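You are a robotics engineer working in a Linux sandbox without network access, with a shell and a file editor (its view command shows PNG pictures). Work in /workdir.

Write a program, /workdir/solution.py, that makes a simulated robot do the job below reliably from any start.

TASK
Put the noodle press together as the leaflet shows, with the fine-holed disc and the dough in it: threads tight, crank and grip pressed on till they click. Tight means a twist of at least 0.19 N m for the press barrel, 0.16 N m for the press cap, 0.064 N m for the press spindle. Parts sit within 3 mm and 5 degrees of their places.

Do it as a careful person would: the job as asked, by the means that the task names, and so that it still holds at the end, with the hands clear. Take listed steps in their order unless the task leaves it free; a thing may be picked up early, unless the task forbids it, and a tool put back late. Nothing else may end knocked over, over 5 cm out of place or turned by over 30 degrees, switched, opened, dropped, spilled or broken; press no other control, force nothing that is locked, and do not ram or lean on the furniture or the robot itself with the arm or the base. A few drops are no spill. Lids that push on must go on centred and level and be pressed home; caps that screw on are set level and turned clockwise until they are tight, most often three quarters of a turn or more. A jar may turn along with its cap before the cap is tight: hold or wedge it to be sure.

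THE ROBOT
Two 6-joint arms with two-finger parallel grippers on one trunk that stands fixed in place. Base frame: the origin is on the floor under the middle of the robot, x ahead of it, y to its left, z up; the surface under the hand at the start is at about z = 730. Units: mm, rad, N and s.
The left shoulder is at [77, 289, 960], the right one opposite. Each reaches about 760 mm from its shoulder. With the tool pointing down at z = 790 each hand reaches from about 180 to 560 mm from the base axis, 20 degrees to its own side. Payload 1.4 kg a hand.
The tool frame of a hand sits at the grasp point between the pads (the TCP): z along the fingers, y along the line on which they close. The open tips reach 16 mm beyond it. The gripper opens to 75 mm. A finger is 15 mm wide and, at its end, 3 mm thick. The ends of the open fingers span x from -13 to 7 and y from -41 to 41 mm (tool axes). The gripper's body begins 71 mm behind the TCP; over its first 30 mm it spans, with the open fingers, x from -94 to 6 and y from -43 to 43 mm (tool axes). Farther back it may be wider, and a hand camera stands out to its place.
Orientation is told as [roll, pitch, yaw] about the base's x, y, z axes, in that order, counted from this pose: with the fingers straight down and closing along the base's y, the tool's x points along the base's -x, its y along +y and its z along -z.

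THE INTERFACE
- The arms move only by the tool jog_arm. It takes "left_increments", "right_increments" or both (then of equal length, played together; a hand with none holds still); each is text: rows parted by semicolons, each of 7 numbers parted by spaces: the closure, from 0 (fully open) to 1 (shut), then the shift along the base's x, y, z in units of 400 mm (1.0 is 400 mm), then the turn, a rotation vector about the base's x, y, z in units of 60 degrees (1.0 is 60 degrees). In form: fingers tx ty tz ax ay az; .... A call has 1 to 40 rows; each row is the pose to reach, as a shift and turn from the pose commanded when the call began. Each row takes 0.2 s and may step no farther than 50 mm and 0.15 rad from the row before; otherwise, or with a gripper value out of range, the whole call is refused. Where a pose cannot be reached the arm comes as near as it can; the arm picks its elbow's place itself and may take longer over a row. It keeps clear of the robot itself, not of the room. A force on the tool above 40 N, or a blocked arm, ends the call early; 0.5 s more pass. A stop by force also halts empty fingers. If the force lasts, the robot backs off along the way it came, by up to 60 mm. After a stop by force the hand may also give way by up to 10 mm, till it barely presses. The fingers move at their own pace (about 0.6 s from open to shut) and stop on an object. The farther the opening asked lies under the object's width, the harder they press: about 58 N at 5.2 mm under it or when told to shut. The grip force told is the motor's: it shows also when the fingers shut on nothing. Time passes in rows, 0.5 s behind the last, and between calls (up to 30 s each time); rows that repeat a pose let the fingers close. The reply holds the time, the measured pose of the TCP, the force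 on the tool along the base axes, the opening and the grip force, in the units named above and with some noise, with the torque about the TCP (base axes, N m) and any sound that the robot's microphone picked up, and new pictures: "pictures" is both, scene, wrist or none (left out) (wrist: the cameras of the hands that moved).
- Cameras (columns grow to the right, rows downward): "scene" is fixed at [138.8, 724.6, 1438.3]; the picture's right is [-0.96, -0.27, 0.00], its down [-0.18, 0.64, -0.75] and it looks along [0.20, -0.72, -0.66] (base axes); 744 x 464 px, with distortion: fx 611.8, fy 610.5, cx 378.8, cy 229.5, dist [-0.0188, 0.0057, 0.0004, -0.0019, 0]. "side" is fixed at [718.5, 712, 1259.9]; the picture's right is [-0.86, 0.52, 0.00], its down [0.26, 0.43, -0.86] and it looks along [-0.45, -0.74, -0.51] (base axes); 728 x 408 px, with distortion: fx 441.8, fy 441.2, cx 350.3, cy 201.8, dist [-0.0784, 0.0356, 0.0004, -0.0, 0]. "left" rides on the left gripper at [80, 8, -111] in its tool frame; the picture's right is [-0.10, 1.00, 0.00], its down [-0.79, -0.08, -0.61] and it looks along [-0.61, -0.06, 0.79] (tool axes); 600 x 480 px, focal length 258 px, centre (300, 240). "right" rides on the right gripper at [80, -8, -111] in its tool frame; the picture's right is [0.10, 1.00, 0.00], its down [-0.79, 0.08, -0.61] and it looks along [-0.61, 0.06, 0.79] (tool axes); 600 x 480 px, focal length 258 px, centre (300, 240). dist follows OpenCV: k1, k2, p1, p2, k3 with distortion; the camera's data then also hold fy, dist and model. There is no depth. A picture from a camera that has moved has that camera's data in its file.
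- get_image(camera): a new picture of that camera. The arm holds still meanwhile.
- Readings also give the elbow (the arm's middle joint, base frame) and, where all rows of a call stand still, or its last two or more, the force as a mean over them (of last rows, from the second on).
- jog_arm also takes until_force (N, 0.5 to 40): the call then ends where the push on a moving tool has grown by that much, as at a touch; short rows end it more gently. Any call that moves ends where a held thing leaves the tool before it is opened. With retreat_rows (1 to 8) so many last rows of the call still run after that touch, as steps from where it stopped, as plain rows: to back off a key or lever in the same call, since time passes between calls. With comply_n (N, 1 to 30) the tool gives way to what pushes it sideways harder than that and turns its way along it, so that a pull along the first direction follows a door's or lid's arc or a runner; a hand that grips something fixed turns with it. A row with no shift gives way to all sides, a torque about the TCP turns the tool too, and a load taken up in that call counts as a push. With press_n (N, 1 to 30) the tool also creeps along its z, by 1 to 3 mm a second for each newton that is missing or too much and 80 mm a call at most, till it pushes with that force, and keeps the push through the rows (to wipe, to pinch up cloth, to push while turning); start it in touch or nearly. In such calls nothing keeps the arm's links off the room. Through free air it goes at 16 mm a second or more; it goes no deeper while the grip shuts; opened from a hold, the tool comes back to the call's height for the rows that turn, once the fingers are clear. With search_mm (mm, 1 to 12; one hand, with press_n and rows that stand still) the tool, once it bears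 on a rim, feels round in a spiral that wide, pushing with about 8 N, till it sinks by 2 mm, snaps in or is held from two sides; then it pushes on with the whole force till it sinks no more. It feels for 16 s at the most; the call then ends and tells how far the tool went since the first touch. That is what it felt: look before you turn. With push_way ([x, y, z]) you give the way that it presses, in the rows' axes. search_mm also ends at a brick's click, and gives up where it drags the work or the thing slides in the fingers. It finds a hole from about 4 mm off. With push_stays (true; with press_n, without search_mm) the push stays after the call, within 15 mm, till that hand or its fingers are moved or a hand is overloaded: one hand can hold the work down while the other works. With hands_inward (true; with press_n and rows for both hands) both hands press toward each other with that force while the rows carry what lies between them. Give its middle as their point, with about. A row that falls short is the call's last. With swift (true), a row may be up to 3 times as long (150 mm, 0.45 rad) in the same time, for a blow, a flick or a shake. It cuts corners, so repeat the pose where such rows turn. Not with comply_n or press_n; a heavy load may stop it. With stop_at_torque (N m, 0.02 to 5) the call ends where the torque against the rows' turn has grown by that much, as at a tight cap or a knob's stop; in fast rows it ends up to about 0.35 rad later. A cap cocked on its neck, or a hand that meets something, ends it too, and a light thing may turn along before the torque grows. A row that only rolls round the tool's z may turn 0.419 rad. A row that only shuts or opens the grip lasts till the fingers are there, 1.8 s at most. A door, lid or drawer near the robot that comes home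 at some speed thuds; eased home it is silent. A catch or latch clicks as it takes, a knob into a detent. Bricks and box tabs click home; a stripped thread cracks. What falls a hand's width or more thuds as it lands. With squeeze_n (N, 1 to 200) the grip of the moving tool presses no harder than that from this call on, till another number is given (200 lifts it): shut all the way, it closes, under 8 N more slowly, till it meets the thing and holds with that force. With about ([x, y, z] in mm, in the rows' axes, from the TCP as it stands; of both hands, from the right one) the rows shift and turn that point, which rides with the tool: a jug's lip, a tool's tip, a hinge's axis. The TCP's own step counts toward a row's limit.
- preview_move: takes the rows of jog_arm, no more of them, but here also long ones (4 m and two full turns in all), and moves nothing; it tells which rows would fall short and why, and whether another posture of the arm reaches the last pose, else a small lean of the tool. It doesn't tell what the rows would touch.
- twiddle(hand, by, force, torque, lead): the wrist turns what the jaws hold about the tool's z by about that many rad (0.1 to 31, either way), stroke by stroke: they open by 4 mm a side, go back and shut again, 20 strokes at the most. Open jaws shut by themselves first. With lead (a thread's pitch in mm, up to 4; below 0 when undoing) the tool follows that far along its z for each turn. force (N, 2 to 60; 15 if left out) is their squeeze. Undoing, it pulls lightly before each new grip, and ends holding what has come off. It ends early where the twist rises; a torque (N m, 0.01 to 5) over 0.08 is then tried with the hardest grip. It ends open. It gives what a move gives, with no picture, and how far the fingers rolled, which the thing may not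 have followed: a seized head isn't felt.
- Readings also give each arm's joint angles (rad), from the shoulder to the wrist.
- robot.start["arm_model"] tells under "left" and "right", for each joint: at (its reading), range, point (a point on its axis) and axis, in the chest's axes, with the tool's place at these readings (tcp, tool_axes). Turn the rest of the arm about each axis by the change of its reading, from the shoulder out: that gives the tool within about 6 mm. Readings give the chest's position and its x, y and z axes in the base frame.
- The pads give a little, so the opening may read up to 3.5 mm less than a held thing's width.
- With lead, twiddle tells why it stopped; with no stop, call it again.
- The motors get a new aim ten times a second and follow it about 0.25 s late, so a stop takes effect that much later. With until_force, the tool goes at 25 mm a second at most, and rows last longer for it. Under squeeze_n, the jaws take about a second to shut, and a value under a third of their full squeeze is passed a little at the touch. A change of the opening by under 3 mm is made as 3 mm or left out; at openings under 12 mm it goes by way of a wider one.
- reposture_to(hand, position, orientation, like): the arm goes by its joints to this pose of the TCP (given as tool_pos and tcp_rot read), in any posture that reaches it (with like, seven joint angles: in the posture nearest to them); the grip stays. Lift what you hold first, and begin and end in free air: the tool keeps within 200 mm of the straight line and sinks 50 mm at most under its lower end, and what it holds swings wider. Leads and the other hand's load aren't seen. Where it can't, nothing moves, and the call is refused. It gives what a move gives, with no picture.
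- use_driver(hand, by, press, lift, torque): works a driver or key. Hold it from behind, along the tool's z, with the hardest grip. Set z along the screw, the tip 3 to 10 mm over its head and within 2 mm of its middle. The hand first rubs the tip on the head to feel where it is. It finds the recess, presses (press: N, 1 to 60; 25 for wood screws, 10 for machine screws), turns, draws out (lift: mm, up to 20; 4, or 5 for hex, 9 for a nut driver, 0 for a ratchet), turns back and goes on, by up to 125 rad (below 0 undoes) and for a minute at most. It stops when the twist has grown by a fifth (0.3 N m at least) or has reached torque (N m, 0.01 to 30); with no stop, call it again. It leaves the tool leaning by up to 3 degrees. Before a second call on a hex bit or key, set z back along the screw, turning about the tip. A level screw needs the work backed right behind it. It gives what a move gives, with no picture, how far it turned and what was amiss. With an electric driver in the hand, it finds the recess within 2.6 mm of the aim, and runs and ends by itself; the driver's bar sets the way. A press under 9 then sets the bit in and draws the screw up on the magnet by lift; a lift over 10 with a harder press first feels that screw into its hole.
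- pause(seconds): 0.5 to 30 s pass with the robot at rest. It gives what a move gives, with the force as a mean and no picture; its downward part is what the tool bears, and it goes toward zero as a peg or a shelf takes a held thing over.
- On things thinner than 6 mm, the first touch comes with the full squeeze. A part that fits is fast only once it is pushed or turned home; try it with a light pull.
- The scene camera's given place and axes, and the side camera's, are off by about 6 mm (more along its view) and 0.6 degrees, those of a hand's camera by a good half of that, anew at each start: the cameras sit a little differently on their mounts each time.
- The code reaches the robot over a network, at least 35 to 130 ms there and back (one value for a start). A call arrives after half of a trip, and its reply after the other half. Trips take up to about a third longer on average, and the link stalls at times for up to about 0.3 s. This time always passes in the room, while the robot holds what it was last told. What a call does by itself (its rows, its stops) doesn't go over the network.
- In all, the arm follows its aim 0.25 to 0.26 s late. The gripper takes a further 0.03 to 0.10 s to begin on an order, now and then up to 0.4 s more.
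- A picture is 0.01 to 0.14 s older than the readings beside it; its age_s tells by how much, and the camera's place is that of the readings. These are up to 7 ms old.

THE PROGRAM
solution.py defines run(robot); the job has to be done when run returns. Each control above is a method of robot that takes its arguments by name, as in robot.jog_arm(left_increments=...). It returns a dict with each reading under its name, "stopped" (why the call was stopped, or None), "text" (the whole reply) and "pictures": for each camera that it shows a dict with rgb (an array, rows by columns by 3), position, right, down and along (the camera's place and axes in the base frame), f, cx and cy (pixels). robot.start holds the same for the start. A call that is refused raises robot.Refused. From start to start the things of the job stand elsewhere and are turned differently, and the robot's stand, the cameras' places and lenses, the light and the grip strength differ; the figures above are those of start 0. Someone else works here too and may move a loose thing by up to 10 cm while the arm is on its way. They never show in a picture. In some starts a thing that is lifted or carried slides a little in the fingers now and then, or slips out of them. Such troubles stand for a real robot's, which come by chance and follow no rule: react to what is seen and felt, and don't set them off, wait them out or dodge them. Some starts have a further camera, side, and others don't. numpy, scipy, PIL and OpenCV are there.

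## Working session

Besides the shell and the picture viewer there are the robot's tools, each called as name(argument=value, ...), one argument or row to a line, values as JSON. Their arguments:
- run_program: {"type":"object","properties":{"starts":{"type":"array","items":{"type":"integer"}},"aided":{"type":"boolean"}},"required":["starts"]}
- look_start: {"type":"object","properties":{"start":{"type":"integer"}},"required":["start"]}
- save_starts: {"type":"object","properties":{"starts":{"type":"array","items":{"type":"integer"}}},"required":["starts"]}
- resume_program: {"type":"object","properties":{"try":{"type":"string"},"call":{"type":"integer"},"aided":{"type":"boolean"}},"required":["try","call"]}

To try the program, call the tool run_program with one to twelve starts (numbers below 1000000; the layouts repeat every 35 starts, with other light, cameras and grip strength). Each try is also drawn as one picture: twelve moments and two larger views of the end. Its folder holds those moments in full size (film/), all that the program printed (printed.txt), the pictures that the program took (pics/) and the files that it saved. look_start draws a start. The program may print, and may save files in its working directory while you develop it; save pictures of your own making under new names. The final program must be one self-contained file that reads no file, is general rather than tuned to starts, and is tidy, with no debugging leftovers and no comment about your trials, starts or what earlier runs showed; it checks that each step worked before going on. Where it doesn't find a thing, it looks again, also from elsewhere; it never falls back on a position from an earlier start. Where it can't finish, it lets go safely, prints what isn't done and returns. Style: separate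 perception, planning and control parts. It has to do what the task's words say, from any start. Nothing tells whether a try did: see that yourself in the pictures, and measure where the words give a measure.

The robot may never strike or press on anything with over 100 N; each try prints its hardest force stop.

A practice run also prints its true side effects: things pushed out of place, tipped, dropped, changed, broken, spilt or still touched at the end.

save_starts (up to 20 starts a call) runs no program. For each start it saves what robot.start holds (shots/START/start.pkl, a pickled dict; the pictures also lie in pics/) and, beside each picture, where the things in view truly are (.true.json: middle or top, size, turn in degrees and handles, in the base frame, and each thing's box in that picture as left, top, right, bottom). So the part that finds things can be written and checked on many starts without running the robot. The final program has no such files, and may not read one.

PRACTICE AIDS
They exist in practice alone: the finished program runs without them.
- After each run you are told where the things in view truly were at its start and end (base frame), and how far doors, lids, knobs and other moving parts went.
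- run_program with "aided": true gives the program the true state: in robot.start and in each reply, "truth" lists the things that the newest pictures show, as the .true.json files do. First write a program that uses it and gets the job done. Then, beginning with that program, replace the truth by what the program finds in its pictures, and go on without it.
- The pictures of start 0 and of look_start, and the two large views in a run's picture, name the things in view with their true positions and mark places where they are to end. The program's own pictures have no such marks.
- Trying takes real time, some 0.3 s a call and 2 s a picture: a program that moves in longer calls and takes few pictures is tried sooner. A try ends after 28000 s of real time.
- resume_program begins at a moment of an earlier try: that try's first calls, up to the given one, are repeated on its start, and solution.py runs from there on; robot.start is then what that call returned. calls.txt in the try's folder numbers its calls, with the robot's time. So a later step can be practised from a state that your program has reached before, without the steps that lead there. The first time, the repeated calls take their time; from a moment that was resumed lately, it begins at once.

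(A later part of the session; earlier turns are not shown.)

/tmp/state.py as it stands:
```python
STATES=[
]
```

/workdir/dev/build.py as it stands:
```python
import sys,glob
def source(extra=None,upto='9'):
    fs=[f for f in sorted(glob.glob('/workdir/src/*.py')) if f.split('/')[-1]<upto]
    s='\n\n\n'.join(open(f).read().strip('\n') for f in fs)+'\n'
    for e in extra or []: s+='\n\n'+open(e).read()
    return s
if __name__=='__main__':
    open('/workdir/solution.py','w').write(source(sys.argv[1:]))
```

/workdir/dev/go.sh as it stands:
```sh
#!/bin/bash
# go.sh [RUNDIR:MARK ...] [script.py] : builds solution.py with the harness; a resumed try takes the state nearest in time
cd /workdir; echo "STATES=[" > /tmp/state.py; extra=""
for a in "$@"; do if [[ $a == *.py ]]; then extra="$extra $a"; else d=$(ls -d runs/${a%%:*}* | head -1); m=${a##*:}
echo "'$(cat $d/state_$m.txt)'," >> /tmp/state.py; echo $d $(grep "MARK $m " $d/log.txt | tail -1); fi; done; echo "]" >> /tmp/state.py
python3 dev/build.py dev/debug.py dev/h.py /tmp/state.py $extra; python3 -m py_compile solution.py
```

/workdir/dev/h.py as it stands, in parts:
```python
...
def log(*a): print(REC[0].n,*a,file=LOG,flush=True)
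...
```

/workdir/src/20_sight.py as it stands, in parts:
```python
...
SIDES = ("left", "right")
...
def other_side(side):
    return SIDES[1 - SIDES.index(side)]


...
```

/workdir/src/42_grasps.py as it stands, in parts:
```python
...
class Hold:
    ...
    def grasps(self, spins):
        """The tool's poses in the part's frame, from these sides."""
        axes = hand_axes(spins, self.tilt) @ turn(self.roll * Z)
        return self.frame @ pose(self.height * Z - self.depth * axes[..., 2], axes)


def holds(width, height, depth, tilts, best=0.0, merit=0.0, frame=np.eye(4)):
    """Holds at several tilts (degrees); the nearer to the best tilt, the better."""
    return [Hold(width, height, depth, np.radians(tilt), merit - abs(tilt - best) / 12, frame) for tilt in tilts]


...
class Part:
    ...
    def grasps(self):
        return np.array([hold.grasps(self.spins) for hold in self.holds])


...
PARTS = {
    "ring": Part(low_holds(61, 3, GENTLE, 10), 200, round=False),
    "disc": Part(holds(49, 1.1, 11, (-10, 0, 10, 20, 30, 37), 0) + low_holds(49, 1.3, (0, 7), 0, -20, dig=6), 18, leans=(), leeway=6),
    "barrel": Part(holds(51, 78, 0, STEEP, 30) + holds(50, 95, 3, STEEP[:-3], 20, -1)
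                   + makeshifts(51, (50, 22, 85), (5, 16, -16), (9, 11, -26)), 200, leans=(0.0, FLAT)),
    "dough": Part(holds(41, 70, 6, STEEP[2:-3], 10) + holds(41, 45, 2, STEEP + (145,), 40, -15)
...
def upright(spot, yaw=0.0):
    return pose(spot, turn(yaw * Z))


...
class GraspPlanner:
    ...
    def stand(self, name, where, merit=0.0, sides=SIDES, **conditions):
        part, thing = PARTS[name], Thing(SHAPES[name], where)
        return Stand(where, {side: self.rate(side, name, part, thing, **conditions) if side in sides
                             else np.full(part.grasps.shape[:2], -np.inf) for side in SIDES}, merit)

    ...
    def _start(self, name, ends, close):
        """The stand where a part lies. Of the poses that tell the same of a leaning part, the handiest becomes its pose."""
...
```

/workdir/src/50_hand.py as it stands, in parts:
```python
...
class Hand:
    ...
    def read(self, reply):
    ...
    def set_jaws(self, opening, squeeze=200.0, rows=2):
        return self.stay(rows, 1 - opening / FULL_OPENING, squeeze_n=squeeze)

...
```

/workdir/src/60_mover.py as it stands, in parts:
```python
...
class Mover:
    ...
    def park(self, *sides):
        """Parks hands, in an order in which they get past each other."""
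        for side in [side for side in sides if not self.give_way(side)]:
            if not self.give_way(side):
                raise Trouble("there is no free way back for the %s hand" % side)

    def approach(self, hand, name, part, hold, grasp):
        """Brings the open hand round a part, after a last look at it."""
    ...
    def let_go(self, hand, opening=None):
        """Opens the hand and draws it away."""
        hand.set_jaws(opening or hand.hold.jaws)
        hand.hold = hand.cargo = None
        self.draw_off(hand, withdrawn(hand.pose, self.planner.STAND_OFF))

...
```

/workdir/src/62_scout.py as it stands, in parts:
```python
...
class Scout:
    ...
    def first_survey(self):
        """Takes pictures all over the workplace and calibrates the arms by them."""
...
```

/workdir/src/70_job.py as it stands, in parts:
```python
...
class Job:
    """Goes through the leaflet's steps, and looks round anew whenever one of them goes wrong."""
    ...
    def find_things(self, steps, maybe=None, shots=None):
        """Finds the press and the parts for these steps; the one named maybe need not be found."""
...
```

```bash
cd /workdir && cat src/34_follow.py src/25_fit.py; cat dev/xd.py
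```

```text
# =============================================================================
# Perception: keeping track of things from near
# =============================================================================

def refit(thing, shots, reaches=(12, 32)):
    """A belief about a resting thing that may have shifted, and perhaps turned a little."""
    tilt = 0.05 if thing.tilted else 0.008
    best = None
    for reach in reaches:
        belief = resting_belief(thing, reach / 2, tilt=tilt)
        scan_shape(belief, shots, level_steps(reach, 1.5, (-0.08, -0.04, 0, 0.04, 0.08)))
        fit_shapes([belief], shots, (5, 3, 2), shakes=0.7 * (len(shots) > 1))
        if best is None or belief.match > best.match + 0.08:
            best = belief
        if best.match > 0.65:
            break
    return best


def still_there(thing, shots):
    """Whether the shots show a resting thing about where it was; if so its pose is brought up to date."""
    shots = nearest_shots(thing, shots, 4)
    belief = refit(thing, shots, (9,))
    if belief.match > 0.6:
        thing.pose = belief.pose
    return belief.match > 0.6


def held_belief(tool, cargo, slide):
    """A belief about what a hand holds: centred by the jaws, free to slide and swing between them."""
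    return Belief(cargo.shape, tool @ cargo.pose, [slide, slide / 3, slide, 0.005 * slide, 0.025 * slide, 0.005 * slide],
                  tool @ pose(8 * Z))


def slide_steps(reach):
    """Steps by which a held thing may have slid and swung between the jaws."""
    line = np.arange(-reach, reach + 0.1, 1.5)
    return np.array([(x, 0, z, 0, swing, 0) for x in line for z in line for swing in line * 0.025])


def refit_held(tool, cargo, shot):
    """A belief about what a hand holds, from its own shot; it has slid far only if that matches much better."""
    kept, slid = held_belief(tool, cargo, 3.0), held_belief(tool, cargo, 3.0)
    scan_shape(slid, [shot], slide_steps(7.5))
    for belief in (kept, slid):
        fit_shapes([belief], [shot], (5, 3, 2))
    return slid if slid.match > kept.match + 0.08 else kept


def press_belief(ring, height, shift):
    """A belief about the press that lets it lean a little about its axis at a height."""
    return Belief(ring.shape, ring.pose, [shift, shift, 1 + shift / 4, 0.008, 0.008, 0.01 * shift], ring.pose @ pose(height * Z))


def find_press(press, shot, height, screens=(), reach=21):
    """A belief about the press from one shot, which may show it off its place by reach."""
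    belief = press_belief(press, height, 0.4 * reach)
    scan_shape(belief, [shot], level_steps(reach, min(reach / 10, 1.5), (-0.08, -0.04, 0, 0.04, 0.08)), screens)
    fit_shapes([belief], [shot], (5, 3, 2), screens)
    return belief


def register(shot, thing, reach, screens=()):
    """Corrects a shot's camera so that it shows a thing where it is taken to be."""
    view = pose(thing.middle, turn_onto(Z, thing.middle - shot.camera[:3, 3]))
    belief = Belief(thing.shape, thing.pose, [reach / 2, reach / 2, 5, 0.02, 0.02, 0.02], view)
    scan_shape(belief, [shot], level_steps(reach, 1.5), screens)
    fit_shapes([belief], [shot], (5, 3, 2), screens)
    shot.correct(thing.pose @ inverse(belief.pose))


def levelled(where, height):
    """The pose that stands upright and has the same point on its axis at a height."""
    return pose(place(where, height * Z[None])[0] - height * Z, turn(heading(where[:3, 0]) * Z))


class Watch:
    """Follows a held part and the press's mouth in two pictures at a time.

    One is the carrying hand's own. The other hand stands still at the side; the press shows where its camera is.
    """

    def __init__(self, cargo, press, mouth):
        self.cargo, self.press, self.mouth = cargo, press, mouth
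        self.side_camera = None

    def update(self, own, side, anew):
        """Refits both, anew or from the last look. Tells whether the pictures show them."""
        cargo, press = held_belief(own.tool, self.cargo, 3.0 if anew else 1.2), self.press
        if anew:
            screens = [(cargo.shape, cargo.pose)]
            press = find_press(press, own, self.mouth, screens)
            side.mask_other_hand(own.tool, own.opening)
            register(side, Thing(press.shape.joined(cargo.shape, inverse(press.pose) @ cargo.pose), press.pose), 27)
            side.mask_other_hand(own.tool, own.opening)
            scan_shape(cargo, [own, side], slide_steps(9), [(press.shape, press.pose)])
        else:
            side.correct(self.side_camera @ inverse(side.camera))
            side.mask_other_hand(own.tool, own.opening)
        press = press_belief(press, self.mouth, 2.5)
        cameras = fit_shapes([cargo, press], [own, side], (6, 3, 2), shakes=[0, 2])
        if min(cargo.match, press.match) < 0.5:
            return False
        self.cargo.pose, self.press.pose = inverse(own.tool) @ cargo.pose, levelled(press.pose, self.mouth)
        self.side_camera = self.press.pose @ inverse(press.pose) @ cameras[1]
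        return True
# =============================================================================
# Perception: fitting shapes to the edges in pictures
# =============================================================================

@dataclass
class Belief:
    """Where a shape is thought to be; spread is the doubt in shift and turn along the axes of pivot."""

    shape: Shape
    pose: np.ndarray
    spread: np.ndarray
    pivot: np.ndarray = None
    match: float = 0.0
    seen: float = 0.0
    doubt: np.ndarray = None
    step: np.ndarray = field(default_factory=lambda: np.zeros(6))

    def __post_init__(self):
        self.spread = np.array(self.spread, float)
        self.pivot = self.pose if self.pivot is None else self.pivot
        self.offset = inverse(self.pivot) @ self.pose

    def advance(self, step):
        self.step = self.step + step
        self.pose = nudged(self.pivot, self.step) @ self.offset


def edge_contrast(hue, shade, outline, steel):
    """How much the slopes of warmth and light look like an edge; at the outline of brass or wood the colour should cool outward."""
    return np.where(outline, np.hypot(np.where((hue < 0) | steel, hue, 0.3 * hue), 0.5 * shade), np.hypot(0.5 * hue, shade))


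class EdgeTrace:
    """A shape's edges in one shot, and the picture's edges that lie near them."""

    CHOICES = 4

    def __init__(self, belief, shot, camera, screens):
        eye = place(inverse(belief.pose), camera[None, :3, 3])[0]
        pitch = np.clip(3.0 * np.linalg.norm(eye - belief.shape.middle) / shot.focal, 1.0, 4.0)
        points, normals, outline, steel = belief.shape.edges(eye, pitch)
        points, normals = place(belief.pose, points), normals @ belief.pose[:3, :3].T
        pixels = shot.project(points, camera)
        across = unit(shot.project(points + 0.1 * normals, camera) - pixels)
        fore = shot.before_fingers(points)
        keep = (fore | shot.sees(pixels)) & ((points - camera[:3, 3]) @ camera[:3, 2] > 20)
        for shape, where in screens:
            local = place(inverse(where), np.vstack([camera[:3, 3], points[keep]]))
            ways = local[1:] - local[0]
            keep[keep] = ~shape.blocks(np.tile(local[0], (len(ways), 1)), unit(ways), np.linalg.norm(ways, axis=1) - 1)
        self.share = keep.mean() if len(keep) else 0.0
        self.points, self.pixels, self.across, self.outline, self.steel = (a[keep] for a in (points, pixels, across, outline, steel))
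        self.on_finger = ~shot.sees(self.pixels)

    def find_edges(self, shot, reach):
        steps = np.arange(-reach - 1, reach + 1.1, 0.5)
        line = self.pixels[:, None] + steps[:, None] * self.across[:, None]
        along = self.across[:, None, ::-1] * [-1, 1]
        colours = np.mean([sample(shot.colours, line + k * along) for k in (-1.3, 0, 1.3)], 0)
        light = colours.mean(-1)
        scale = ndimage.uniform_filter1d(light, 7, axis=1) + 0.25
        contrast = edge_contrast(np.gradient(colours[..., 0] - colours[..., 2], 0.5, axis=1) / scale,
                                 np.gradient(light, 0.5, axis=1) / scale, self.outline[:, None], self.steel[:, None])
        peaks = np.zeros_like(contrast)
        inner = contrast[:, 1:-1]
        peaks[:, 1:-1] = inner * (inner >= contrast[:, :-2]) * (inner > contrast[:, 2:])
        peaks *= np.where(self.on_finger[:, None], np.gradient(light, axis=1) < 0, shot.sees(line))
        best = np.argsort(-peaks, 1)[:, :self.CHOICES]
        strength = np.take_along_axis(peaks, best, 1) ** 2
        self.strength = strength / (strength + np.where(self.outline, 0.08, 0.05)[:, None] ** 2)
        self.offsets = steps[0] + 0.5 * np.stack([peak_offset(contrast, index) for index in best.T], 1)

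    def slopes(self, shot, camera, pivot):
        """How far each point moves across its edge (pixels) for a shift and turn of the shape about pivot."""
        local = (self.points - camera[:3, 3]) @ camera[:3, :3]
        pull = np.c_[self.across, -np.sum(self.across * local[:, :2], 1) / local[:, 2]] * (shot.focal / local[:, 2:])
        pull = pull @ camera[:3, :3].T
        return np.c_[pull @ pivot[:3, :3], np.cross(self.points - pivot[:3, 3], pull) @ pivot[:3, :3]]

    def agreement(self, moved, blur):
        """For each point: how surely an edge lies near it, and how far off (pixels)."""
        apart = self.offsets - moved[:, None]
        likely = self.strength * np.exp(-0.5 * (apart / blur) ** 2)
        total = likely.sum(1)
        return total / (total + 0.15), np.sum(likely * apart, 1) / (total + 1e-9)


def scan_shape(belief, shots, steps, screens=()):
    """Moves a belief by the one of these steps (n, 6) that lays its outline best on the pictures' edges."""
    motions = nudged(belief.pivot, steps) @ inverse(belief.pivot)
    scores = -np.sum((steps / (belief.spread + 1e-7)) ** 2, 1) / 8
    for shot in shots:
        trace = EdgeTrace(belief, shot, shot.camera, screens)
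        use = np.flatnonzero((trace.outline | trace.steel) & ~trace.on_finger)
        use = use[::len(use) // 150 + 1]
        outline, steel = trace.outline[use], trace.steel[use]
        pixels = shot.project(place(motions, trace.points[use]))
        slopes = sample(shot.slopes, pixels).reshape(pixels.shape[:2] + (2, 2))
        contrast = edge_contrast(*np.einsum("npkd,pd->knp", slopes, trace.across[use]), outline, steel) ** 2
        inner, outer = sample(shot.materials(), np.array([pixels + side * 3 * trace.across[use] for side in (-1, 1)]))
        bordering = outline * np.sum((inner - outer) * np.where(steel[:, None], -0.5, [0.5, 0.5, 0, -0.5]), -1)
        scores += np.where(shot.sees(pixels), contrast / (contrast + 0.06 ** 2) + bordering, 0.6).sum(1)
    belief.advance(steps[scores.argmax()])


def level_steps(reach, stride, spins=(0.0,)):
    """Steps on a level grid, each with every spin."""
    line = np.arange(-(reach // stride), reach // stride + 1) * stride
    return np.array([(x, y, 0, 0, 0, spin) for x in line for y in line if np.hypot(x, y) <= reach for spin in spins])


def fit_shapes(beliefs, shots, reaches=(7, 3, 2), screens=(), shakes=None):
    """Moves the beliefs till their edges lie on those in the shots.

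    shakes gives each shot's doubt (mm) about its camera's place; screens are (shape, pose) that hide
    things. Each belief gets its match (share of its edges found), seen (share of them in view) and doubt.
    """
    shakes = np.zeros(len(shots)) if shakes is None else np.broadcast_to(shakes, len(shots))
    spread = np.concatenate([b.spread for b in beliefs] + [np.repeat([1.0, 0.004], 3) * s for s in shakes]) + 1e-7
    state = np.zeros(len(spread))
    first_shot = 6 * len(beliefs)
    for reach in reaches:
        traces = []
        for k, shot in enumerate(shots):
            camera = nudged(shot.camera, state[first_shot + 6 * k:][:6])
            for i, belief in enumerate(beliefs):
                others = list(screens) + [(b.shape, b.pose) for b in beliefs if b is not belief]
                trace = EdgeTrace(belief, shot, camera, others)
                if len(trace.points):
                    trace.find_edges(shot, reach)
                    slopes = np.c_[trace.slopes(shot, camera, nudged(belief.pivot, belief.step)), -trace.slopes(shot, camera, camera)]
                    traces.append((belief, trace, slopes, np.r_[6 * i:6 * i + 6, first_shot + 6 * k + np.arange(6)]))
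        step = np.zeros(len(spread))
        for blur in np.geomspace(reach / 2, max(0.5, reach / 7), 8):
            normal, pull = np.diag(spread ** -2.0), -(state + step) / spread ** 2
            for _, trace, slopes, index in traces:
                sure, apart = trace.agreement(slopes @ step[index], blur)
                weights = sure * np.where(trace.outline, 1.0, 0.5) / (1.5 ** 2 + blur ** 2)
                normal[np.ix_(index, index)] += slopes.T @ (slopes * weights[:, None])
                pull[index] += slopes.T @ (weights * apart)
            step += np.linalg.solve(normal * spread * spread[:, None], pull * spread) * spread
        state += step
        for i, belief in enumerate(beliefs):
            belief.advance(step[6 * i:6 * i + 6])
    covariance = np.linalg.inv(normal * spread * spread[:, None]) * spread * spread[:, None]
    for i, belief in enumerate(beliefs):
        mine = [(trace, trace.agreement(slopes @ step[index], 0.7)[0]) for b, trace, slopes, index in traces if b is belief]
        weights = np.concatenate([np.where(trace.outline, 1.0, 0.3) for trace, _ in mine] + [[1e-6]])
        belief.match = float(weights @ np.concatenate([sure for _, sure in mine] + [[0]]) / weights.sum() / 0.87)
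        belief.seen = max([trace.share for trace, _ in mine], default=0.0)
        belief.doubt = np.sqrt(np.diag(covariance)[6 * i:6 * i + 6])
    return [nudged(shot.camera, state[first_shot + 6 * k:][:6]) for k, shot in enumerate(shots)]
# dough closing experiments
def _dough_test(self):
    self.find_things(self.steps, shots=self.scout.first_survey())
    M=self.mover; G=self.grasps
    def go(name):
        part=PARTS[name]; st_=G._start(name,[G.stand(name,upright([400,100,742]))],())
        side=max(SIDES,key=lambda s:st_.scores[s].max()); k,j=np.unravel_index(st_.scores[side].argmax(),st_.scores[side].shape)
        h=M.hands[side]; hold=part.holds[k]; log('hold',name,side,np.degrees(hold.tilt),hold.height,hold.depth)
        M.park(other_side(side)); M.approach(h,name,part,hold,part.grasps[k,j]); return h
    h=go('ring'); h.set_jaws(0); M.let_go(h)
    h=go('dough')
    def seq(name,targets,sq=200,rows=2):
        out=[]
        for t in targets:
            t0=h.reply['t']; h.set_jaws(t,sq,rows); out.append('%.1f:%.1f%s(%.1f)'%(h.opening,h.pinch,'!' if h.reply['stopped'] else '',h.reply['t']-t0))
        log(name,out,tr('dough')); h.set_jaws(57)
    for _ in range(8): seq('sqP',(34.5,),4.5,2)
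    for _ in range(8): seq('sqD',(35,),200,2)
    for _ in range(2): seq('sqP',(34.5,),4.5,2)
    M.let_go(h)
Job.run=_dough_test
```

```bash
cd /workdir && for d in runs/037_start* runs/038_start*; do echo == $d; grep " sq\| hold\| st" $d/log.txt | grep -v stock | sed -E "s/dough \[.*//; s/[][']//g" | cut -d' ' -f2- | tr '\n' '|' | cut -c1-700; echo; done
```

```text
== runs/037_start0
hold left 20.0 70 6|staged 43.0:0.1, 39.2:0.1, 35.6:0.2 |staged 42.8:0.0, 38.8:0.0, 35.6:0.4 |staged 42.8:0.0, 38.8:0.0, 35.8:0.7 |staged 42.8:0.1, 38.8:0.1, 35.8:0.2 |sq4 29.6:5.0, 29.6:5.6 |sq4 29.8:4.9, 29.8:4.7 |sq4 29.6:6.2, 29.6:4.8 |sq4 26.6:14.1, 26.2:6.9 |sq3 25.2:2.7, 25.2:7.6 |sq3 25.6:6.0, 25.6:5.9 |sq3 23.2:13.8, 24.4:6.7 |sq3 26.2:3.4, 26.2:3.1 |staged 43.2:0.1, 39.2:0.0, 35.2:0.0 |staged 43.2:0.0, 39.2:0.1, 35.2:0.1 |staged 43.2:0.1, 39.2:0.1, 35.2:0.1 |staged 43.2:0.0, 39.2:0.2, 36.2:0.0, 33.2:0.2 |staged 43.2:0.1, 39.2:0.1, 36.2:0.1, 33.2:0.0 |staged 43.2:0.0, 39.2:0.1, 36.2:0.0, 33.2:0.0 |staged 43.2:0.1, 39.2:0.0, 35.2:0.1 |staged 43.2:0.1, 39.2:0.0, 35.2:0.0 |

== runs/037_start11
hold left -100.0 71 5|staged 42.8:0.0, 38.8:0.1, 36.7:7.8! |staged 43.2:0.0, 39.4:0.1, 34.7:2.4! |staged 42.8:0.0, 38.8:1.1, 33.3:3.7 |staged 42.8:0.1, 38.8:0.3, 35.7:3.1 |sq4 32.6:3.9, 32.6:4.5 |sq4 33.0:3.9, 33.0:4.5 |sq4 33.0:4.1, 33.0:3.7 |sq4 32.3:4.8, 32.6:5.0 |sq3 32.6:4.7, 32.6:4.5 |sq3 31.3:7.1, 31.3:7.6 |sq3 32.6:4.6, 32.6:4.4 |sq3 32.6:4.6, 32.6:4.9 |staged 43.5:0.0, 39.4:0.0, 33.3:4.5! |staged 43.2:0.1, 39.1:0.0, 35.4:1.7! |staged 43.5:0.1, 39.4:0.0, 33.7:3.6! |staged 42.8:0.1, 39.8:0.0, 35.0:2.2!, 33.0:3.7 |staged 42.8:0.0, 39.8:0.0, 35.0:1.8, 33.0:4.0! |staged 42.8:0.1, 39.8:0.0, 35.0:1.8!, 32.6:3.9 |staged 42.8:0.0, 38.8:0.3, 36.0:11.8 |staged 42.8:0.0, 38.8:0.1, 34.0:2.9! |

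== runs/037_start2
hold left -70.0 48 5|staged 42.9:0.0, 39.4:0.0, 34.3:2.3! |staged 43.3:0.0, 39.4:0.1, 35.5:1.3! |staged 43.7:0.1, 39.4:0.1, 34.3:3.1! |staged 43.3:0.1, 39.4:0.0, 34.3:2.2! |sq4 32.4:5.3, 32.4:5.1 |sq4 32.8:4.1, 32.8:4.5 |sq4 32.0:5.4, 32.0:5.7 |sq4 33.1:4.1, 33.1:3.5 |sq3 32.4:4.8, 32.4:4.6 |sq3 32.8:4.3, 32.8:4.6 |sq3 27.7:13.3, 23.4:0.1 |sq3 26.1:3.6, 26.1:3.3 |staged 42.9:0.1, 39.0:0.0, 35.1:0.0 |staged 42.9:0.0, 39.0:0.0, 35.1:0.0 |staged 42.9:0.0, 39.0:0.0, 35.1:0.0 |staged 42.9:0.0, 40.2:0.0, 37.1:0.0, 33.1:0.0 |staged 42.9:0.0, 40.2:0.0, 37.1:0.0, 33.1:0.0 |staged 42.9:0.0, 40.2:0.1, 37.1:0.0, 33.1:0.0 |staged 42.9:0.1, 39.0:0.1, 35.1:0.1 |staged 42.9:0.0, 39.0:0.2, 35.1:0.1 |

== runs/038_start0
hold ring right 10.0 10.124383761741761 10|hold dough left 20.0 70 6|sqP 33.6:5.7!(2.9) |sqP 35.6:13.0(2.2) |sqP 34.8:4.0(2.2) |sqP 34.8:3.3(2.6) |sqP 34.6:3.9(2.2) |sqP 34.4:4.1(2.1) |sqP 34.0:4.4!(2.4) |sqP 34.8:10.7(2.1) |sqD 33.0:5.9!(1.0) |sqD 33.6:4.4!(1.0) |sqD 33.6:4.9!(0.9) |sqD 32.8:6.0!(0.9) |sqD 33.8:4.4!(0.9) |sqD 32.2:6.8!(0.9) |sqD 33.6:4.2!(1.0) |sqD 33.2:5.2!(0.9) |sqP 33.6:4.1!(2.4) |sqP 33.2:5.4!(2.6) |

== runs/038_start1
hold ring left 10.0 10.124383761741761 10|hold dough left -20.0 70 6|sqP 33.8:4.5!(2.5) |sqP 34.6:3.9(2.2) |sqP 35.3:8.2(2.0) |sqP 33.8:4.0!(2.4) |sqP 34.6:3.3(2.2) |sqP 34.6:3.9(2.2) |sqP 34.6:3.8(2.1) |sqP 33.8:4.0!(2.5) |sqD 33.8:3.9!(1.1) |sqD 33.8:4.1!(1.0) |sqD 33.5:4.5!(1.0) |sqD 34.9:2.4!(1.2) |sqD 34.2:3.3!(1.0) |sqD 32.8:5.2!(1.0) |sqD 33.5:4.7!(1.0) |sqD 33.8:3.8!(1.0) |sqP 34.6:3.6(2.2) |sqP 34.6:4.3(2.2) |

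== runs/038_start11
hold ring right 10.0 10.124383761741761 10|hold dough left -100.0 71 5|sqP 35.4:12.2!(2.5) |sqP 34.3:7.4(2.0) |sqP 34.3:3.4(2.1) |sqP 33.7:3.9!(2.4) |sqP 34.7:3.3(2.2) |sqP 35.0:12.6(2.0) |sqP 32.3:6.0(2.1) |sqP 32.0:3.8!(2.3) |sqD 34.0:2.0(1.3) |sqD 34.0:2.0!(1.0) |sqD 33.7:2.1(1.5) |sqD 34.0:1.3!(1.0) |sqD 33.7:2.0!(1.5) |sqD 35.0:1.5!(1.1) |sqD 33.7:1.7(1.4) |sqD 35.4:0.8(1.6) |sqP 27.2:13.2!(2.2) |sqP 34.7:1.1(2.1) |

== runs/038_start2
hold ring right 10.0 10.124383761741761 10|hold dough left -70.0 48 5|sqP 33.5:4.6!(2.3) |sqP 33.9:11.1(2.4) |sqP 35.1:1.7(2.8) |sqP 33.5:4.7!(2.3) |sqP 32.8:6.2!(2.4) |sqP 33.5:11.1(2.2) |sqP 34.3:11.9(2.2) |sqP 35.5:0.0(2.2) |sqD 35.5:0.0(1.4) |sqD 35.5:0.0(1.2) |sqD 35.5:0.0(1.2) |sqD 35.5:0.0(1.2) |sqD 35.5:0.0(1.2) |sqD 35.5:0.0(1.2) |sqD 35.5:0.0(1.2) |sqD 35.5:0.1(1.2) |sqP 33.9:1.3(2.2) |sqP 34.7:0.1(2.2) |

== runs/038_start23
hold ring right 10.0 10.124383761741761 10|hold dough left -70.0 70 6|sqP 33.3:6.9(2.2) |sqP 34.2:7.3(2.4) |sqP 33.9:12.2(2.1) |sqP 33.9:7.0(2.1) |sqP 33.6:9.3(2.2) |sqP 33.1:6.3!(2.9) |sqP 32.8:6.5!(2.6) |sqP 32.8:7.2!(2.5) |sqD 33.6:5.6!(1.0) |sqD 35.1:3.5!(1.0) |sqD 32.5:7.1!(1.0) |sqD 33.6:9.7(1.7) |sqD 33.6:5.0!(0.9) |sqD 34.8:4.6(1.9) |sqD 35.4:1.4!(1.8) |sqD 32.8:0.5(1.1) |sqP 34.5:0.0(2.7) |sqP 35.4:0.0(2.2) |

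== runs/038_start31
hold ring right 10.0 10.124383761741761 10|hold dough right -55.0 70 6|sqP 34.0:9.7(2.2) |sqP 33.0:5.1!(3.1) |sqP 33.5:4.9!(3.0) |sqP 35.0:3.0!(3.0) |sqP 34.2:1.3!(3.1) |sqP 33.4:1.0(2.2) |sqP 32.8:1.6(2.3) |sqP 34.7:0.7(2.2) |sqD 34.8:0.5(1.1) |sqD 34.9:0.1(1.2) |sqD 34.9:0.6(1.1) |sqD 35.0:0.1(1.2) |sqD 35.0:0.1(1.1) |sqD 35.0:0.1(1.2) |sqD 35.2:0.4(5.8) |sqD 35.3:0.4(5.8) |sqP 33.6:0.7(2.2) |sqP 34.4:0.1(2.7) |
```

```bash
cd /workdir && cat > dev/xd.py <<'EOF'
# dough closing experiments
METHOD='A'
def _dough_test(self):
    self.find_things(self.steps, shots=self.scout.first_survey())
    M=self.mover; G=self.grasps
    def go(name):
        part=PARTS[name]; st_=G._start(name,[G.stand(name,upright([400,100,742]))],())
        side=max(SIDES,key=lambda s:st_.scores[s].max()); k,j=np.unravel_index(st_.scores[side].argmax(),st_.scores[side].shape)
        h=M.hands[side]; hold=part.holds[k]; log('hold',name,side,np.degrees(hold.tilt),hold.height,hold.depth)
        M.park(other_side(side)); M.approach(h,name,part,hold,part.grasps[k,j]); return h
    h=go('dough')
    for k in range(14):
        t0=h.reply['t']
        {'A':lambda:h.set_jaws(35,200,6),'B':lambda:h.set_jaws(0,5,6),'C':lambda:h.set_jaws(36.5,200,6),'D':lambda:h.set_jaws(0,4,1)}[METHOD]()
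        a='%.1f:%.1f%s'%(h.opening,h.pinch,'!' if h.reply['stopped'] else '')
        h.read(h.robot.pause(seconds=1.0))
        log('sq',a,'%.1f:%.1f'%(h.opening,h.pinch),'w%.1f'%(h.opening+np.sqrt(max(h.pinch,0)/0.09))); h.set_jaws(57)
    M.let_go(h)
Job.run=_dough_test
EOF
dev/go.sh dev/xd.py
```

```text
(no output)
```

run_program(
  starts=[2,11,23,27,31,37,46,58],
  aided=true,
)

```text
start 2: the program ran to its end; ended at 138 s after 91 calls; force stops 0; side effects: pr dough broken; picture: runs/039_start2/film.png
truly, at the start (base frame, mm): fine-holed disc middle [379.0, 135.0, 753.0], turned -90.0 degrees; dough roll middle [682.0, 134.0, 766.0], turned -21.0 degrees; press piston middle [608.0, -34.0, 754.0], turned 61.0 degrees; press barrel middle [449.0, -332.0, 767.0], turned 73.0 degrees; press cap middle [337.0, -105.0, 757.0], turned -108.0 degrees; press spindle middle [559.0, -410.0, 801.0], turned -90.0 degrees; press crank middle [449.0, -415.0, 764.0], turned -90.0 degrees; wooden crank grip middle [464.0, -502.0, 753.0], turned -178.0 degrees; blue parts board middle [469.0, -120.0, 753.0], turned -90.0 degrees; ribbon disc middle [379.0, 220.0, 753.0], turned -90.0 degrees; press ring middle [509.0, -90.0, 751.0], turned -90.0 degrees; star disc middle [379.0, 50.0, 753.0], turned -90.0 degrees
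truly, at the end (base frame, mm): fine-holed disc middle [379.0, 135.0, 753.0], turned -90.0 degrees; dough roll middle [683.0, 134.0, 766.0], turned -22.0 degrees; press piston middle [608.0, -34.0, 754.0], turned 61.0 degrees; press barrel middle [463.0, -312.0, 767.0], turned 55.0 degrees; press cap middle [337.0, -105.0, 757.0], turned -108.0 degrees; press spindle middle [559.0, -410.0, 801.0], turned -90.0 degrees; press crank middle [449.0, -415.0, 764.0], turned -90.0 degrees; wooden crank grip middle [464.0, -502.0, 753.0], turned -178.0 degrees; noodle press leaflet middle [802.0, 58.0, 863.0], turned -90.0 degrees; press ring middle [509.0, -90.0, 751.0], turned -90.0 degrees; star disc middle [379.0, 50.0, 753.0], turned -90.0 degrees; ribbon disc middle [379.0, 220.0, 753.0], turned -90.0 degrees; blue parts board middle [469.0, -120.0, 753.0], turned -90.0 degrees

start 11: the program ran to its end; ended at 150 s after 91 calls; force stops 0; side effects: pr dough broken; picture: runs/039_start11/film.png
truly, at the start (base frame, mm): fine-holed disc middle [329.0, 235.0, 753.0], turned -90.0 degrees; dough roll middle [640.0, 63.0, 770.0], turned 113.0 degrees; press piston middle [569.0, 290.0, 754.0], turned -8.0 degrees; press barrel middle [310.0, 27.0, 767.0], turned 100.0 degrees; press cap middle [273.0, -290.0, 757.0], turned -137.0 degrees; press spindle middle [509.0, -310.0, 801.0], turned -90.0 degrees; press crank middle [399.0, -315.0, 764.0], turned -90.0 degrees; wooden crank grip middle [515.0, 33.0, 753.0], turned -98.0 degrees; star disc middle [329.0, 150.0, 753.0], turned -90.0 degrees; ribbon disc middle [329.0, 320.0, 753.0], turned -90.0 degrees; press ring middle [459.0, 10.0, 751.0], turned -90.0 degrees; blue parts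 board middle [419.0, -20.0, 753.0], turned -90.0 degrees
truly, at the end (base frame, mm): fine-holed disc middle [329.0, 235.0, 753.0], turned -90.0 degrees; dough roll middle [640.0, 66.0, 769.0], turned 113.0 degrees; press piston middle [569.0, 290.0, 754.0], turned -8.0 degrees; press barrel middle [310.0, 27.0, 767.0], turned 100.0 degrees; press cap middle [273.0, -290.0, 757.0], turned -137.0 degrees; press spindle middle [509.0, -310.0, 801.0], turned -90.0 degrees; press crank middle [399.0, -315.0, 764.0], turned -90.0 degrees; wooden crank grip middle [515.0, 33.0, 753.0], turned -98.0 degrees; press ring middle [459.0, 10.0, 751.0], turned -90.0 degrees; blue parts board middle [419.0, -20.0, 753.0], turned -90.0 degrees; noodle press leaflet middle [758.0, 211.0, 863.0], turned -92.0 degrees; star disc middle [329.0, 150.0, 753.0], turned -90.0 degrees; ribbon disc middle [329.0, 320.0, 753.0], turned -90.0 degrees; green grating drum middle [579.0, 116.0, 429.0], turned 92.0 degrees

start 23: the program ran to its end; ended at 148 s after 92 calls; force stops 0; side effects: pr dough broken; picture: runs/039_start23/film.png
truly, at the start (base frame, mm): fine-holed disc middle [329.0, 185.0, 753.0], turned -90.0 degrees; dough roll middle [637.0, 85.0, 760.0], turned 172.0 degrees; press piston middle [335.0, -70.0, 754.0], turned -42.0 degrees; press barrel middle [242.0, -200.0, 767.0], turned 8.0 degrees; press cap middle [498.0, -171.0, 757.0], turned -105.0 degrees; press spindle middle [509.0, -360.0, 801.0], turned -90.0 degrees; press crank middle [399.0, -365.0, 764.0], turned -90.0 degrees; wooden crank grip middle [301.0, -219.0, 753.0], turned -21.0 degrees; star disc middle [329.0, 100.0, 753.0], turned -90.0 degrees; ribbon disc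 middle [329.0, 270.0, 753.0], turned -90.0 degrees; press ring middle [459.0, -40.0, 751.0], turned -90.0 degrees; blue parts board middle [419.0, -70.0, 753.0], turned -90.0 degrees
truly, at the end (base frame, mm): fine-holed disc middle [329.0, 185.0, 753.0], turned -90.0 degrees; dough roll middle [638.0, 84.0, 759.0], turned 169.0 degrees; press piston middle [335.0, -70.0, 754.0], turned -42.0 degrees; press barrel middle [85.0, -197.0, 70.0], turned 175.0 degrees; press cap middle [498.0, -171.0, 757.0], turned -105.0 degrees; press spindle middle [509.0, -360.0, 801.0], turned -90.0 degrees; press crank middle [399.0, -365.0, 764.0], turned -90.0 degrees; wooden crank grip middle [301.0, -219.0, 753.0], turned -21.0 degrees; noodle press leaflet middle [767.0, 77.0, 863.0], turned -96.0 degrees; press ring middle [459.0, -40.0, 751.0], turned -90.0 degrees; blue parts board middle [419.0, -70.0, 753.0], turned -90.0 degrees; star disc middle [329.0, 100.0, 753.0], turned -90.0 degrees; ribbon disc middle [329.0, 270.0, 753.0], turned -90.0 degrees; green grating drum middle [579.0, 66.0, 429.0], turned 92.0 degrees; yellow grating drum middle [484.0, 66.0, 429.0], turned 91.0 degrees; wooden pusher middle [709.0, 80.0, 431.0], turned -90.0 degrees

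start 27: the program ran to its end; ended at 72 s after 47 calls; force stops 0; side effects: none; picture: runs/039_start27/film.png
truly, at the start (base frame, mm): fine-holed disc middle [379.0, 85.0, 753.0], turned -90.0 degrees; dough roll middle [690.0, 6.0, 755.0], turned -92.0 degrees; press piston middle [485.0, 227.0, 754.0], turned -135.0 degrees; press barrel middle [624.0, -255.0, 767.0], turned -39.0 degrees; press cap middle [605.0, -537.0, 757.0], turned 169.0 degrees; press spindle middle [559.0, -460.0, 801.0], turned -90.0 degrees; press crank middle [449.0, -465.0, 764.0], turned -90.0 degrees; wooden crank grip middle [278.0, -98.0, 747.0], turned -173.0 degrees; ribbon disc middle [379.0, 170.0, 753.0], turned -90.0 degrees; star disc middle [379.0, 0.0, 753.0], turned -90.0 degrees
truly, at the end (base frame, mm): fine-holed disc middle [379.0, 85.0, 753.0], turned -90.0 degrees; dough roll middle [690.0, 6.0, 755.0], turned -92.0 degrees; press piston middle [485.0, 227.0, 754.0], turned -135.0 degrees; press barrel middle [626.0, -256.0, 767.0], turned -39.0 degrees; press cap middle [605.0, -537.0, 757.0], turned 169.0 degrees; press spindle middle [559.0, -460.0, 801.0], turned -90.0 degrees; press crank middle [449.0, -465.0, 764.0], turned -90.0 degrees; wooden crank grip middle [278.0, -98.0, 747.0], turned -173.0 degrees; noodle press leaflet middle [824.0, 28.0, 863.0], turned -91.0 degrees; press ring middle [509.0, -140.0, 751.0], turned -90.0 degrees; blue parts board middle [469.0, -170.0, 753.0], turned -90.0 degrees; star disc middle [379.0, 0.0, 753.0], turned -90.0 degrees; ribbon disc middle [379.0, 170.0, 753.0], turned -90.0 degrees
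CRASH <run_path>.Trouble: the left hand cannot go straight on

start 31: the program ran to its end; ended at 140 s after 92 calls; force stops 0; side effects: pr dough broken; picture: runs/039_start31/film.png
truly, at the start (base frame, mm): fine-holed disc middle [329.0, 135.0, 753.0], turned -90.0 degrees; dough roll middle [639.0, -14.0, 753.0], turned -112.0 degrees; press piston middle [364.0, -105.0, 754.0], turned 104.0 degrees; press barrel middle [592.0, -420.0, 767.0], turned 166.0 degrees; press cap middle [461.0, -306.0, 757.0], turned -143.0 degrees; press spindle middle [509.0, -410.0, 801.0], turned -90.0 degrees; press crank middle [399.0, -415.0, 764.0], turned -90.0 degrees; wooden crank grip middle [524.0, -447.0, 753.0], turned 175.0 degrees; star disc middle [329.0, 50.0, 753.0], turned -90.0 degrees; ribbon disc middle [329.0, 220.0, 753.0], turned -90.0 degrees; press ring middle [459.0, -90.0, 751.0], turned -90.0 degrees; blue parts board middle [419.0, -120.0, 753.0], turned -90.0 degrees
truly, at the end (base frame, mm): fine-holed disc middle [329.0, 135.0, 753.0], turned -90.0 degrees; dough roll middle [641.0, -20.0, 748.0], turned 91.0 degrees; press piston middle [364.0, -105.0, 754.0], turned 104.0 degrees; press barrel middle [568.0, -416.0, 767.0], turned 171.0 degrees; press cap middle [461.0, -306.0, 757.0], turned -143.0 degrees; press spindle middle [509.0, -410.0, 801.0], turned -90.0 degrees; press crank middle [399.0, -415.0, 764.0], turned -90.0 degrees; wooden crank grip middle [520.0, -447.0, 753.0], turned 175.0 degrees; press ring middle [459.0, -90.0, 751.0], turned -90.0 degrees; noodle press leaflet middle [777.0, 80.0, 863.0], turned -89.0 degrees; blue parts board middle [419.0, -120.0, 753.0], turned -90.0 degrees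; star disc middle [329.0, 50.0, 753.0], turned -90.0 degrees; ribbon disc middle [329.0, 220.0, 753.0], turned -90.0 degrees

start 37: the program ran to its end; ended at 135 s after 92 calls; force stops 0; side effects: none; picture: runs/039_start37/film.png
truly, at the start (base frame, mm): fine-holed disc middle [379.0, 135.0, 753.0], turned -90.0 degrees; dough roll middle [682.0, 134.0, 766.0], turned -21.0 degrees; press piston middle [608.0, -34.0, 754.0], turned 61.0 degrees; press barrel middle [449.0, -332.0, 767.0], turned 73.0 degrees; press cap middle [337.0, -105.0, 757.0], turned -108.0 degrees; press spindle middle [559.0, -410.0, 801.0], turned -90.0 degrees; press crank middle [449.0, -415.0, 764.0], turned -90.0 degrees; wooden crank grip middle [464.0, -502.0, 753.0], turned -178.0 degrees; ribbon disc middle [379.0, 220.0, 753.0], turned -90.0 degrees; star disc middle [379.0, 50.0, 753.0], turned -90.0 degrees
truly, at the end (base frame, mm): fine-holed disc middle [379.0, 135.0, 753.0], turned -90.0 degrees; dough roll middle [682.0, 132.0, 766.0], turned -22.0 degrees; press piston middle [608.0, -34.0, 754.0], turned 61.0 degrees; press barrel middle [463.0, -312.0, 767.0], turned 55.0 degrees; press cap middle [337.0, -105.0, 757.0], turned -108.0 degrees; press spindle middle [559.0, -410.0, 801.0], turned -90.0 degrees; press crank middle [449.0, -415.0, 764.0], turned -90.0 degrees; wooden crank grip middle [464.0, -502.0, 753.0], turned -178.0 degrees; noodle press leaflet middle [802.0, 58.0, 863.0], turned -90.0 degrees; press ring middle [509.0, -90.0, 751.0], turned -90.0 degrees; ribbon disc middle [379.0, 220.0, 753.0], turned -90.0 degrees; blue parts board middle [469.0, -120.0, 753.0], turned -90.0 degrees

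start 46: the program ran to its end; ended at 146 s after 91 calls; force stops 0; side effects: pr dough broken; picture: runs/039_start46/film.png
truly, at the start (base frame, mm): fine-holed disc middle [329.0, 235.0, 753.0], turned -90.0 degrees; dough roll middle [640.0, 63.0, 770.0], turned 113.0 degrees; press piston middle [569.0, 290.0, 754.0], turned -8.0 degrees; press barrel middle [310.0, 27.0, 767.0], turned 100.0 degrees; press cap middle [273.0, -290.0, 757.0], turned -137.0 degrees; press spindle middle [509.0, -310.0, 801.0], turned -90.0 degrees; press crank middle [399.0, -315.0, 764.0], turned -90.0 degrees; wooden crank grip middle [515.0, 33.0, 753.0], turned -98.0 degrees; star disc middle [329.0, 150.0, 753.0], turned -90.0 degrees; ribbon disc middle [329.0, 320.0, 753.0], turned -90.0 degrees; press ring middle [459.0, 10.0, 751.0], turned -90.0 degrees; blue parts board middle [419.0, -20.0, 753.0], turned -90.0 degrees
truly, at the end (base frame, mm): fine-holed disc middle [329.0, 235.0, 753.0], turned -90.0 degrees; dough roll middle [633.0, 63.0, 766.0], turned 108.0 degrees; press piston middle [569.0, 290.0, 754.0], turned -8.0 degrees; press barrel middle [324.0, 47.0, 767.0], turned 56.0 degrees; press cap middle [273.0, -290.0, 757.0], turned -137.0 degrees; press spindle middle [509.0, -310.0, 801.0], turned -90.0 degrees; press crank middle [399.0, -315.0, 764.0], turned -90.0 degrees; wooden crank grip middle [515.0, 33.0, 753.0], turned -98.0 degrees; press ring middle [459.0, 10.0, 751.0], turned -90.0 degrees; blue parts board middle [419.0, -20.0, 753.0], turned -90.0 degrees; noodle press leaflet middle [759.0, 211.0, 863.0], turned -92.0 degrees; star disc middle [329.0, 150.0, 753.0], turned -90.0 degrees; ribbon disc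 middle [329.0, 320.0, 753.0], turned -90.0 degrees; wooden pusher middle [709.0, 130.0, 431.0], turned -90.0 degrees

start 58: the program ran to its end; ended at 156 s after 91 calls; force stops 0; side effects: pr dough broken; picture: runs/039_start58/film.png
truly, at the start (base frame, mm): fine-holed disc middle [329.0, 185.0, 753.0], turned -90.0 degrees; dough roll middle [638.0, 85.0, 760.0], turned 172.0 degrees; press piston middle [335.0, -70.0, 754.0], turned -42.0 degrees; press barrel middle [242.0, -200.0, 767.0], turned 8.0 degrees; press cap middle [498.0, -171.0, 757.0], turned -105.0 degrees; press spindle middle [509.0, -360.0, 801.0], turned -90.0 degrees; press crank middle [399.0, -365.0, 764.0], turned -90.0 degrees; wooden crank grip middle [301.0, -219.0, 753.0], turned -21.0 degrees; star disc middle [329.0, 100.0, 753.0], turned -90.0 degrees; blue parts board middle [419.0, -70.0, 753.0], turned -90.0 degrees; press ring middle [459.0, -40.0, 751.0], turned -90.0 degrees; ribbon disc middle [329.0, 270.0, 753.0], turned -90.0 degrees
truly, at the end (base frame, mm): fine-holed disc middle [329.0, 185.0, 753.0], turned -90.0 degrees; dough roll middle [638.0, 85.0, 758.0], turned -176.0 degrees; press piston middle [335.0, -70.0, 754.0], turned -42.0 degrees; press barrel middle [74.0, -197.0, 70.0], turned 143.0 degrees; press cap middle [498.0, -171.0, 757.0], turned -105.0 degrees; press spindle middle [509.0, -360.0, 801.0], turned -90.0 degrees; press crank middle [399.0, -365.0, 764.0], turned -90.0 degrees; wooden crank grip middle [302.0, -219.0, 753.0], turned -21.0 degrees; noodle press leaflet middle [769.0, 77.0, 863.0], turned -96.0 degrees; press ring middle [459.0, -40.0, 751.0], turned -90.0 degrees; blue parts board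 middle [419.0, -70.0, 753.0], turned -90.0 degrees; star disc middle [329.0, 100.0, 753.0], turned -90.0 degrees; ribbon disc middle [329.0, 270.0, 753.0], turned -90.0 degrees; catch bowl middle [499.0, -85.0, 409.0], turned -90.0 degrees
```

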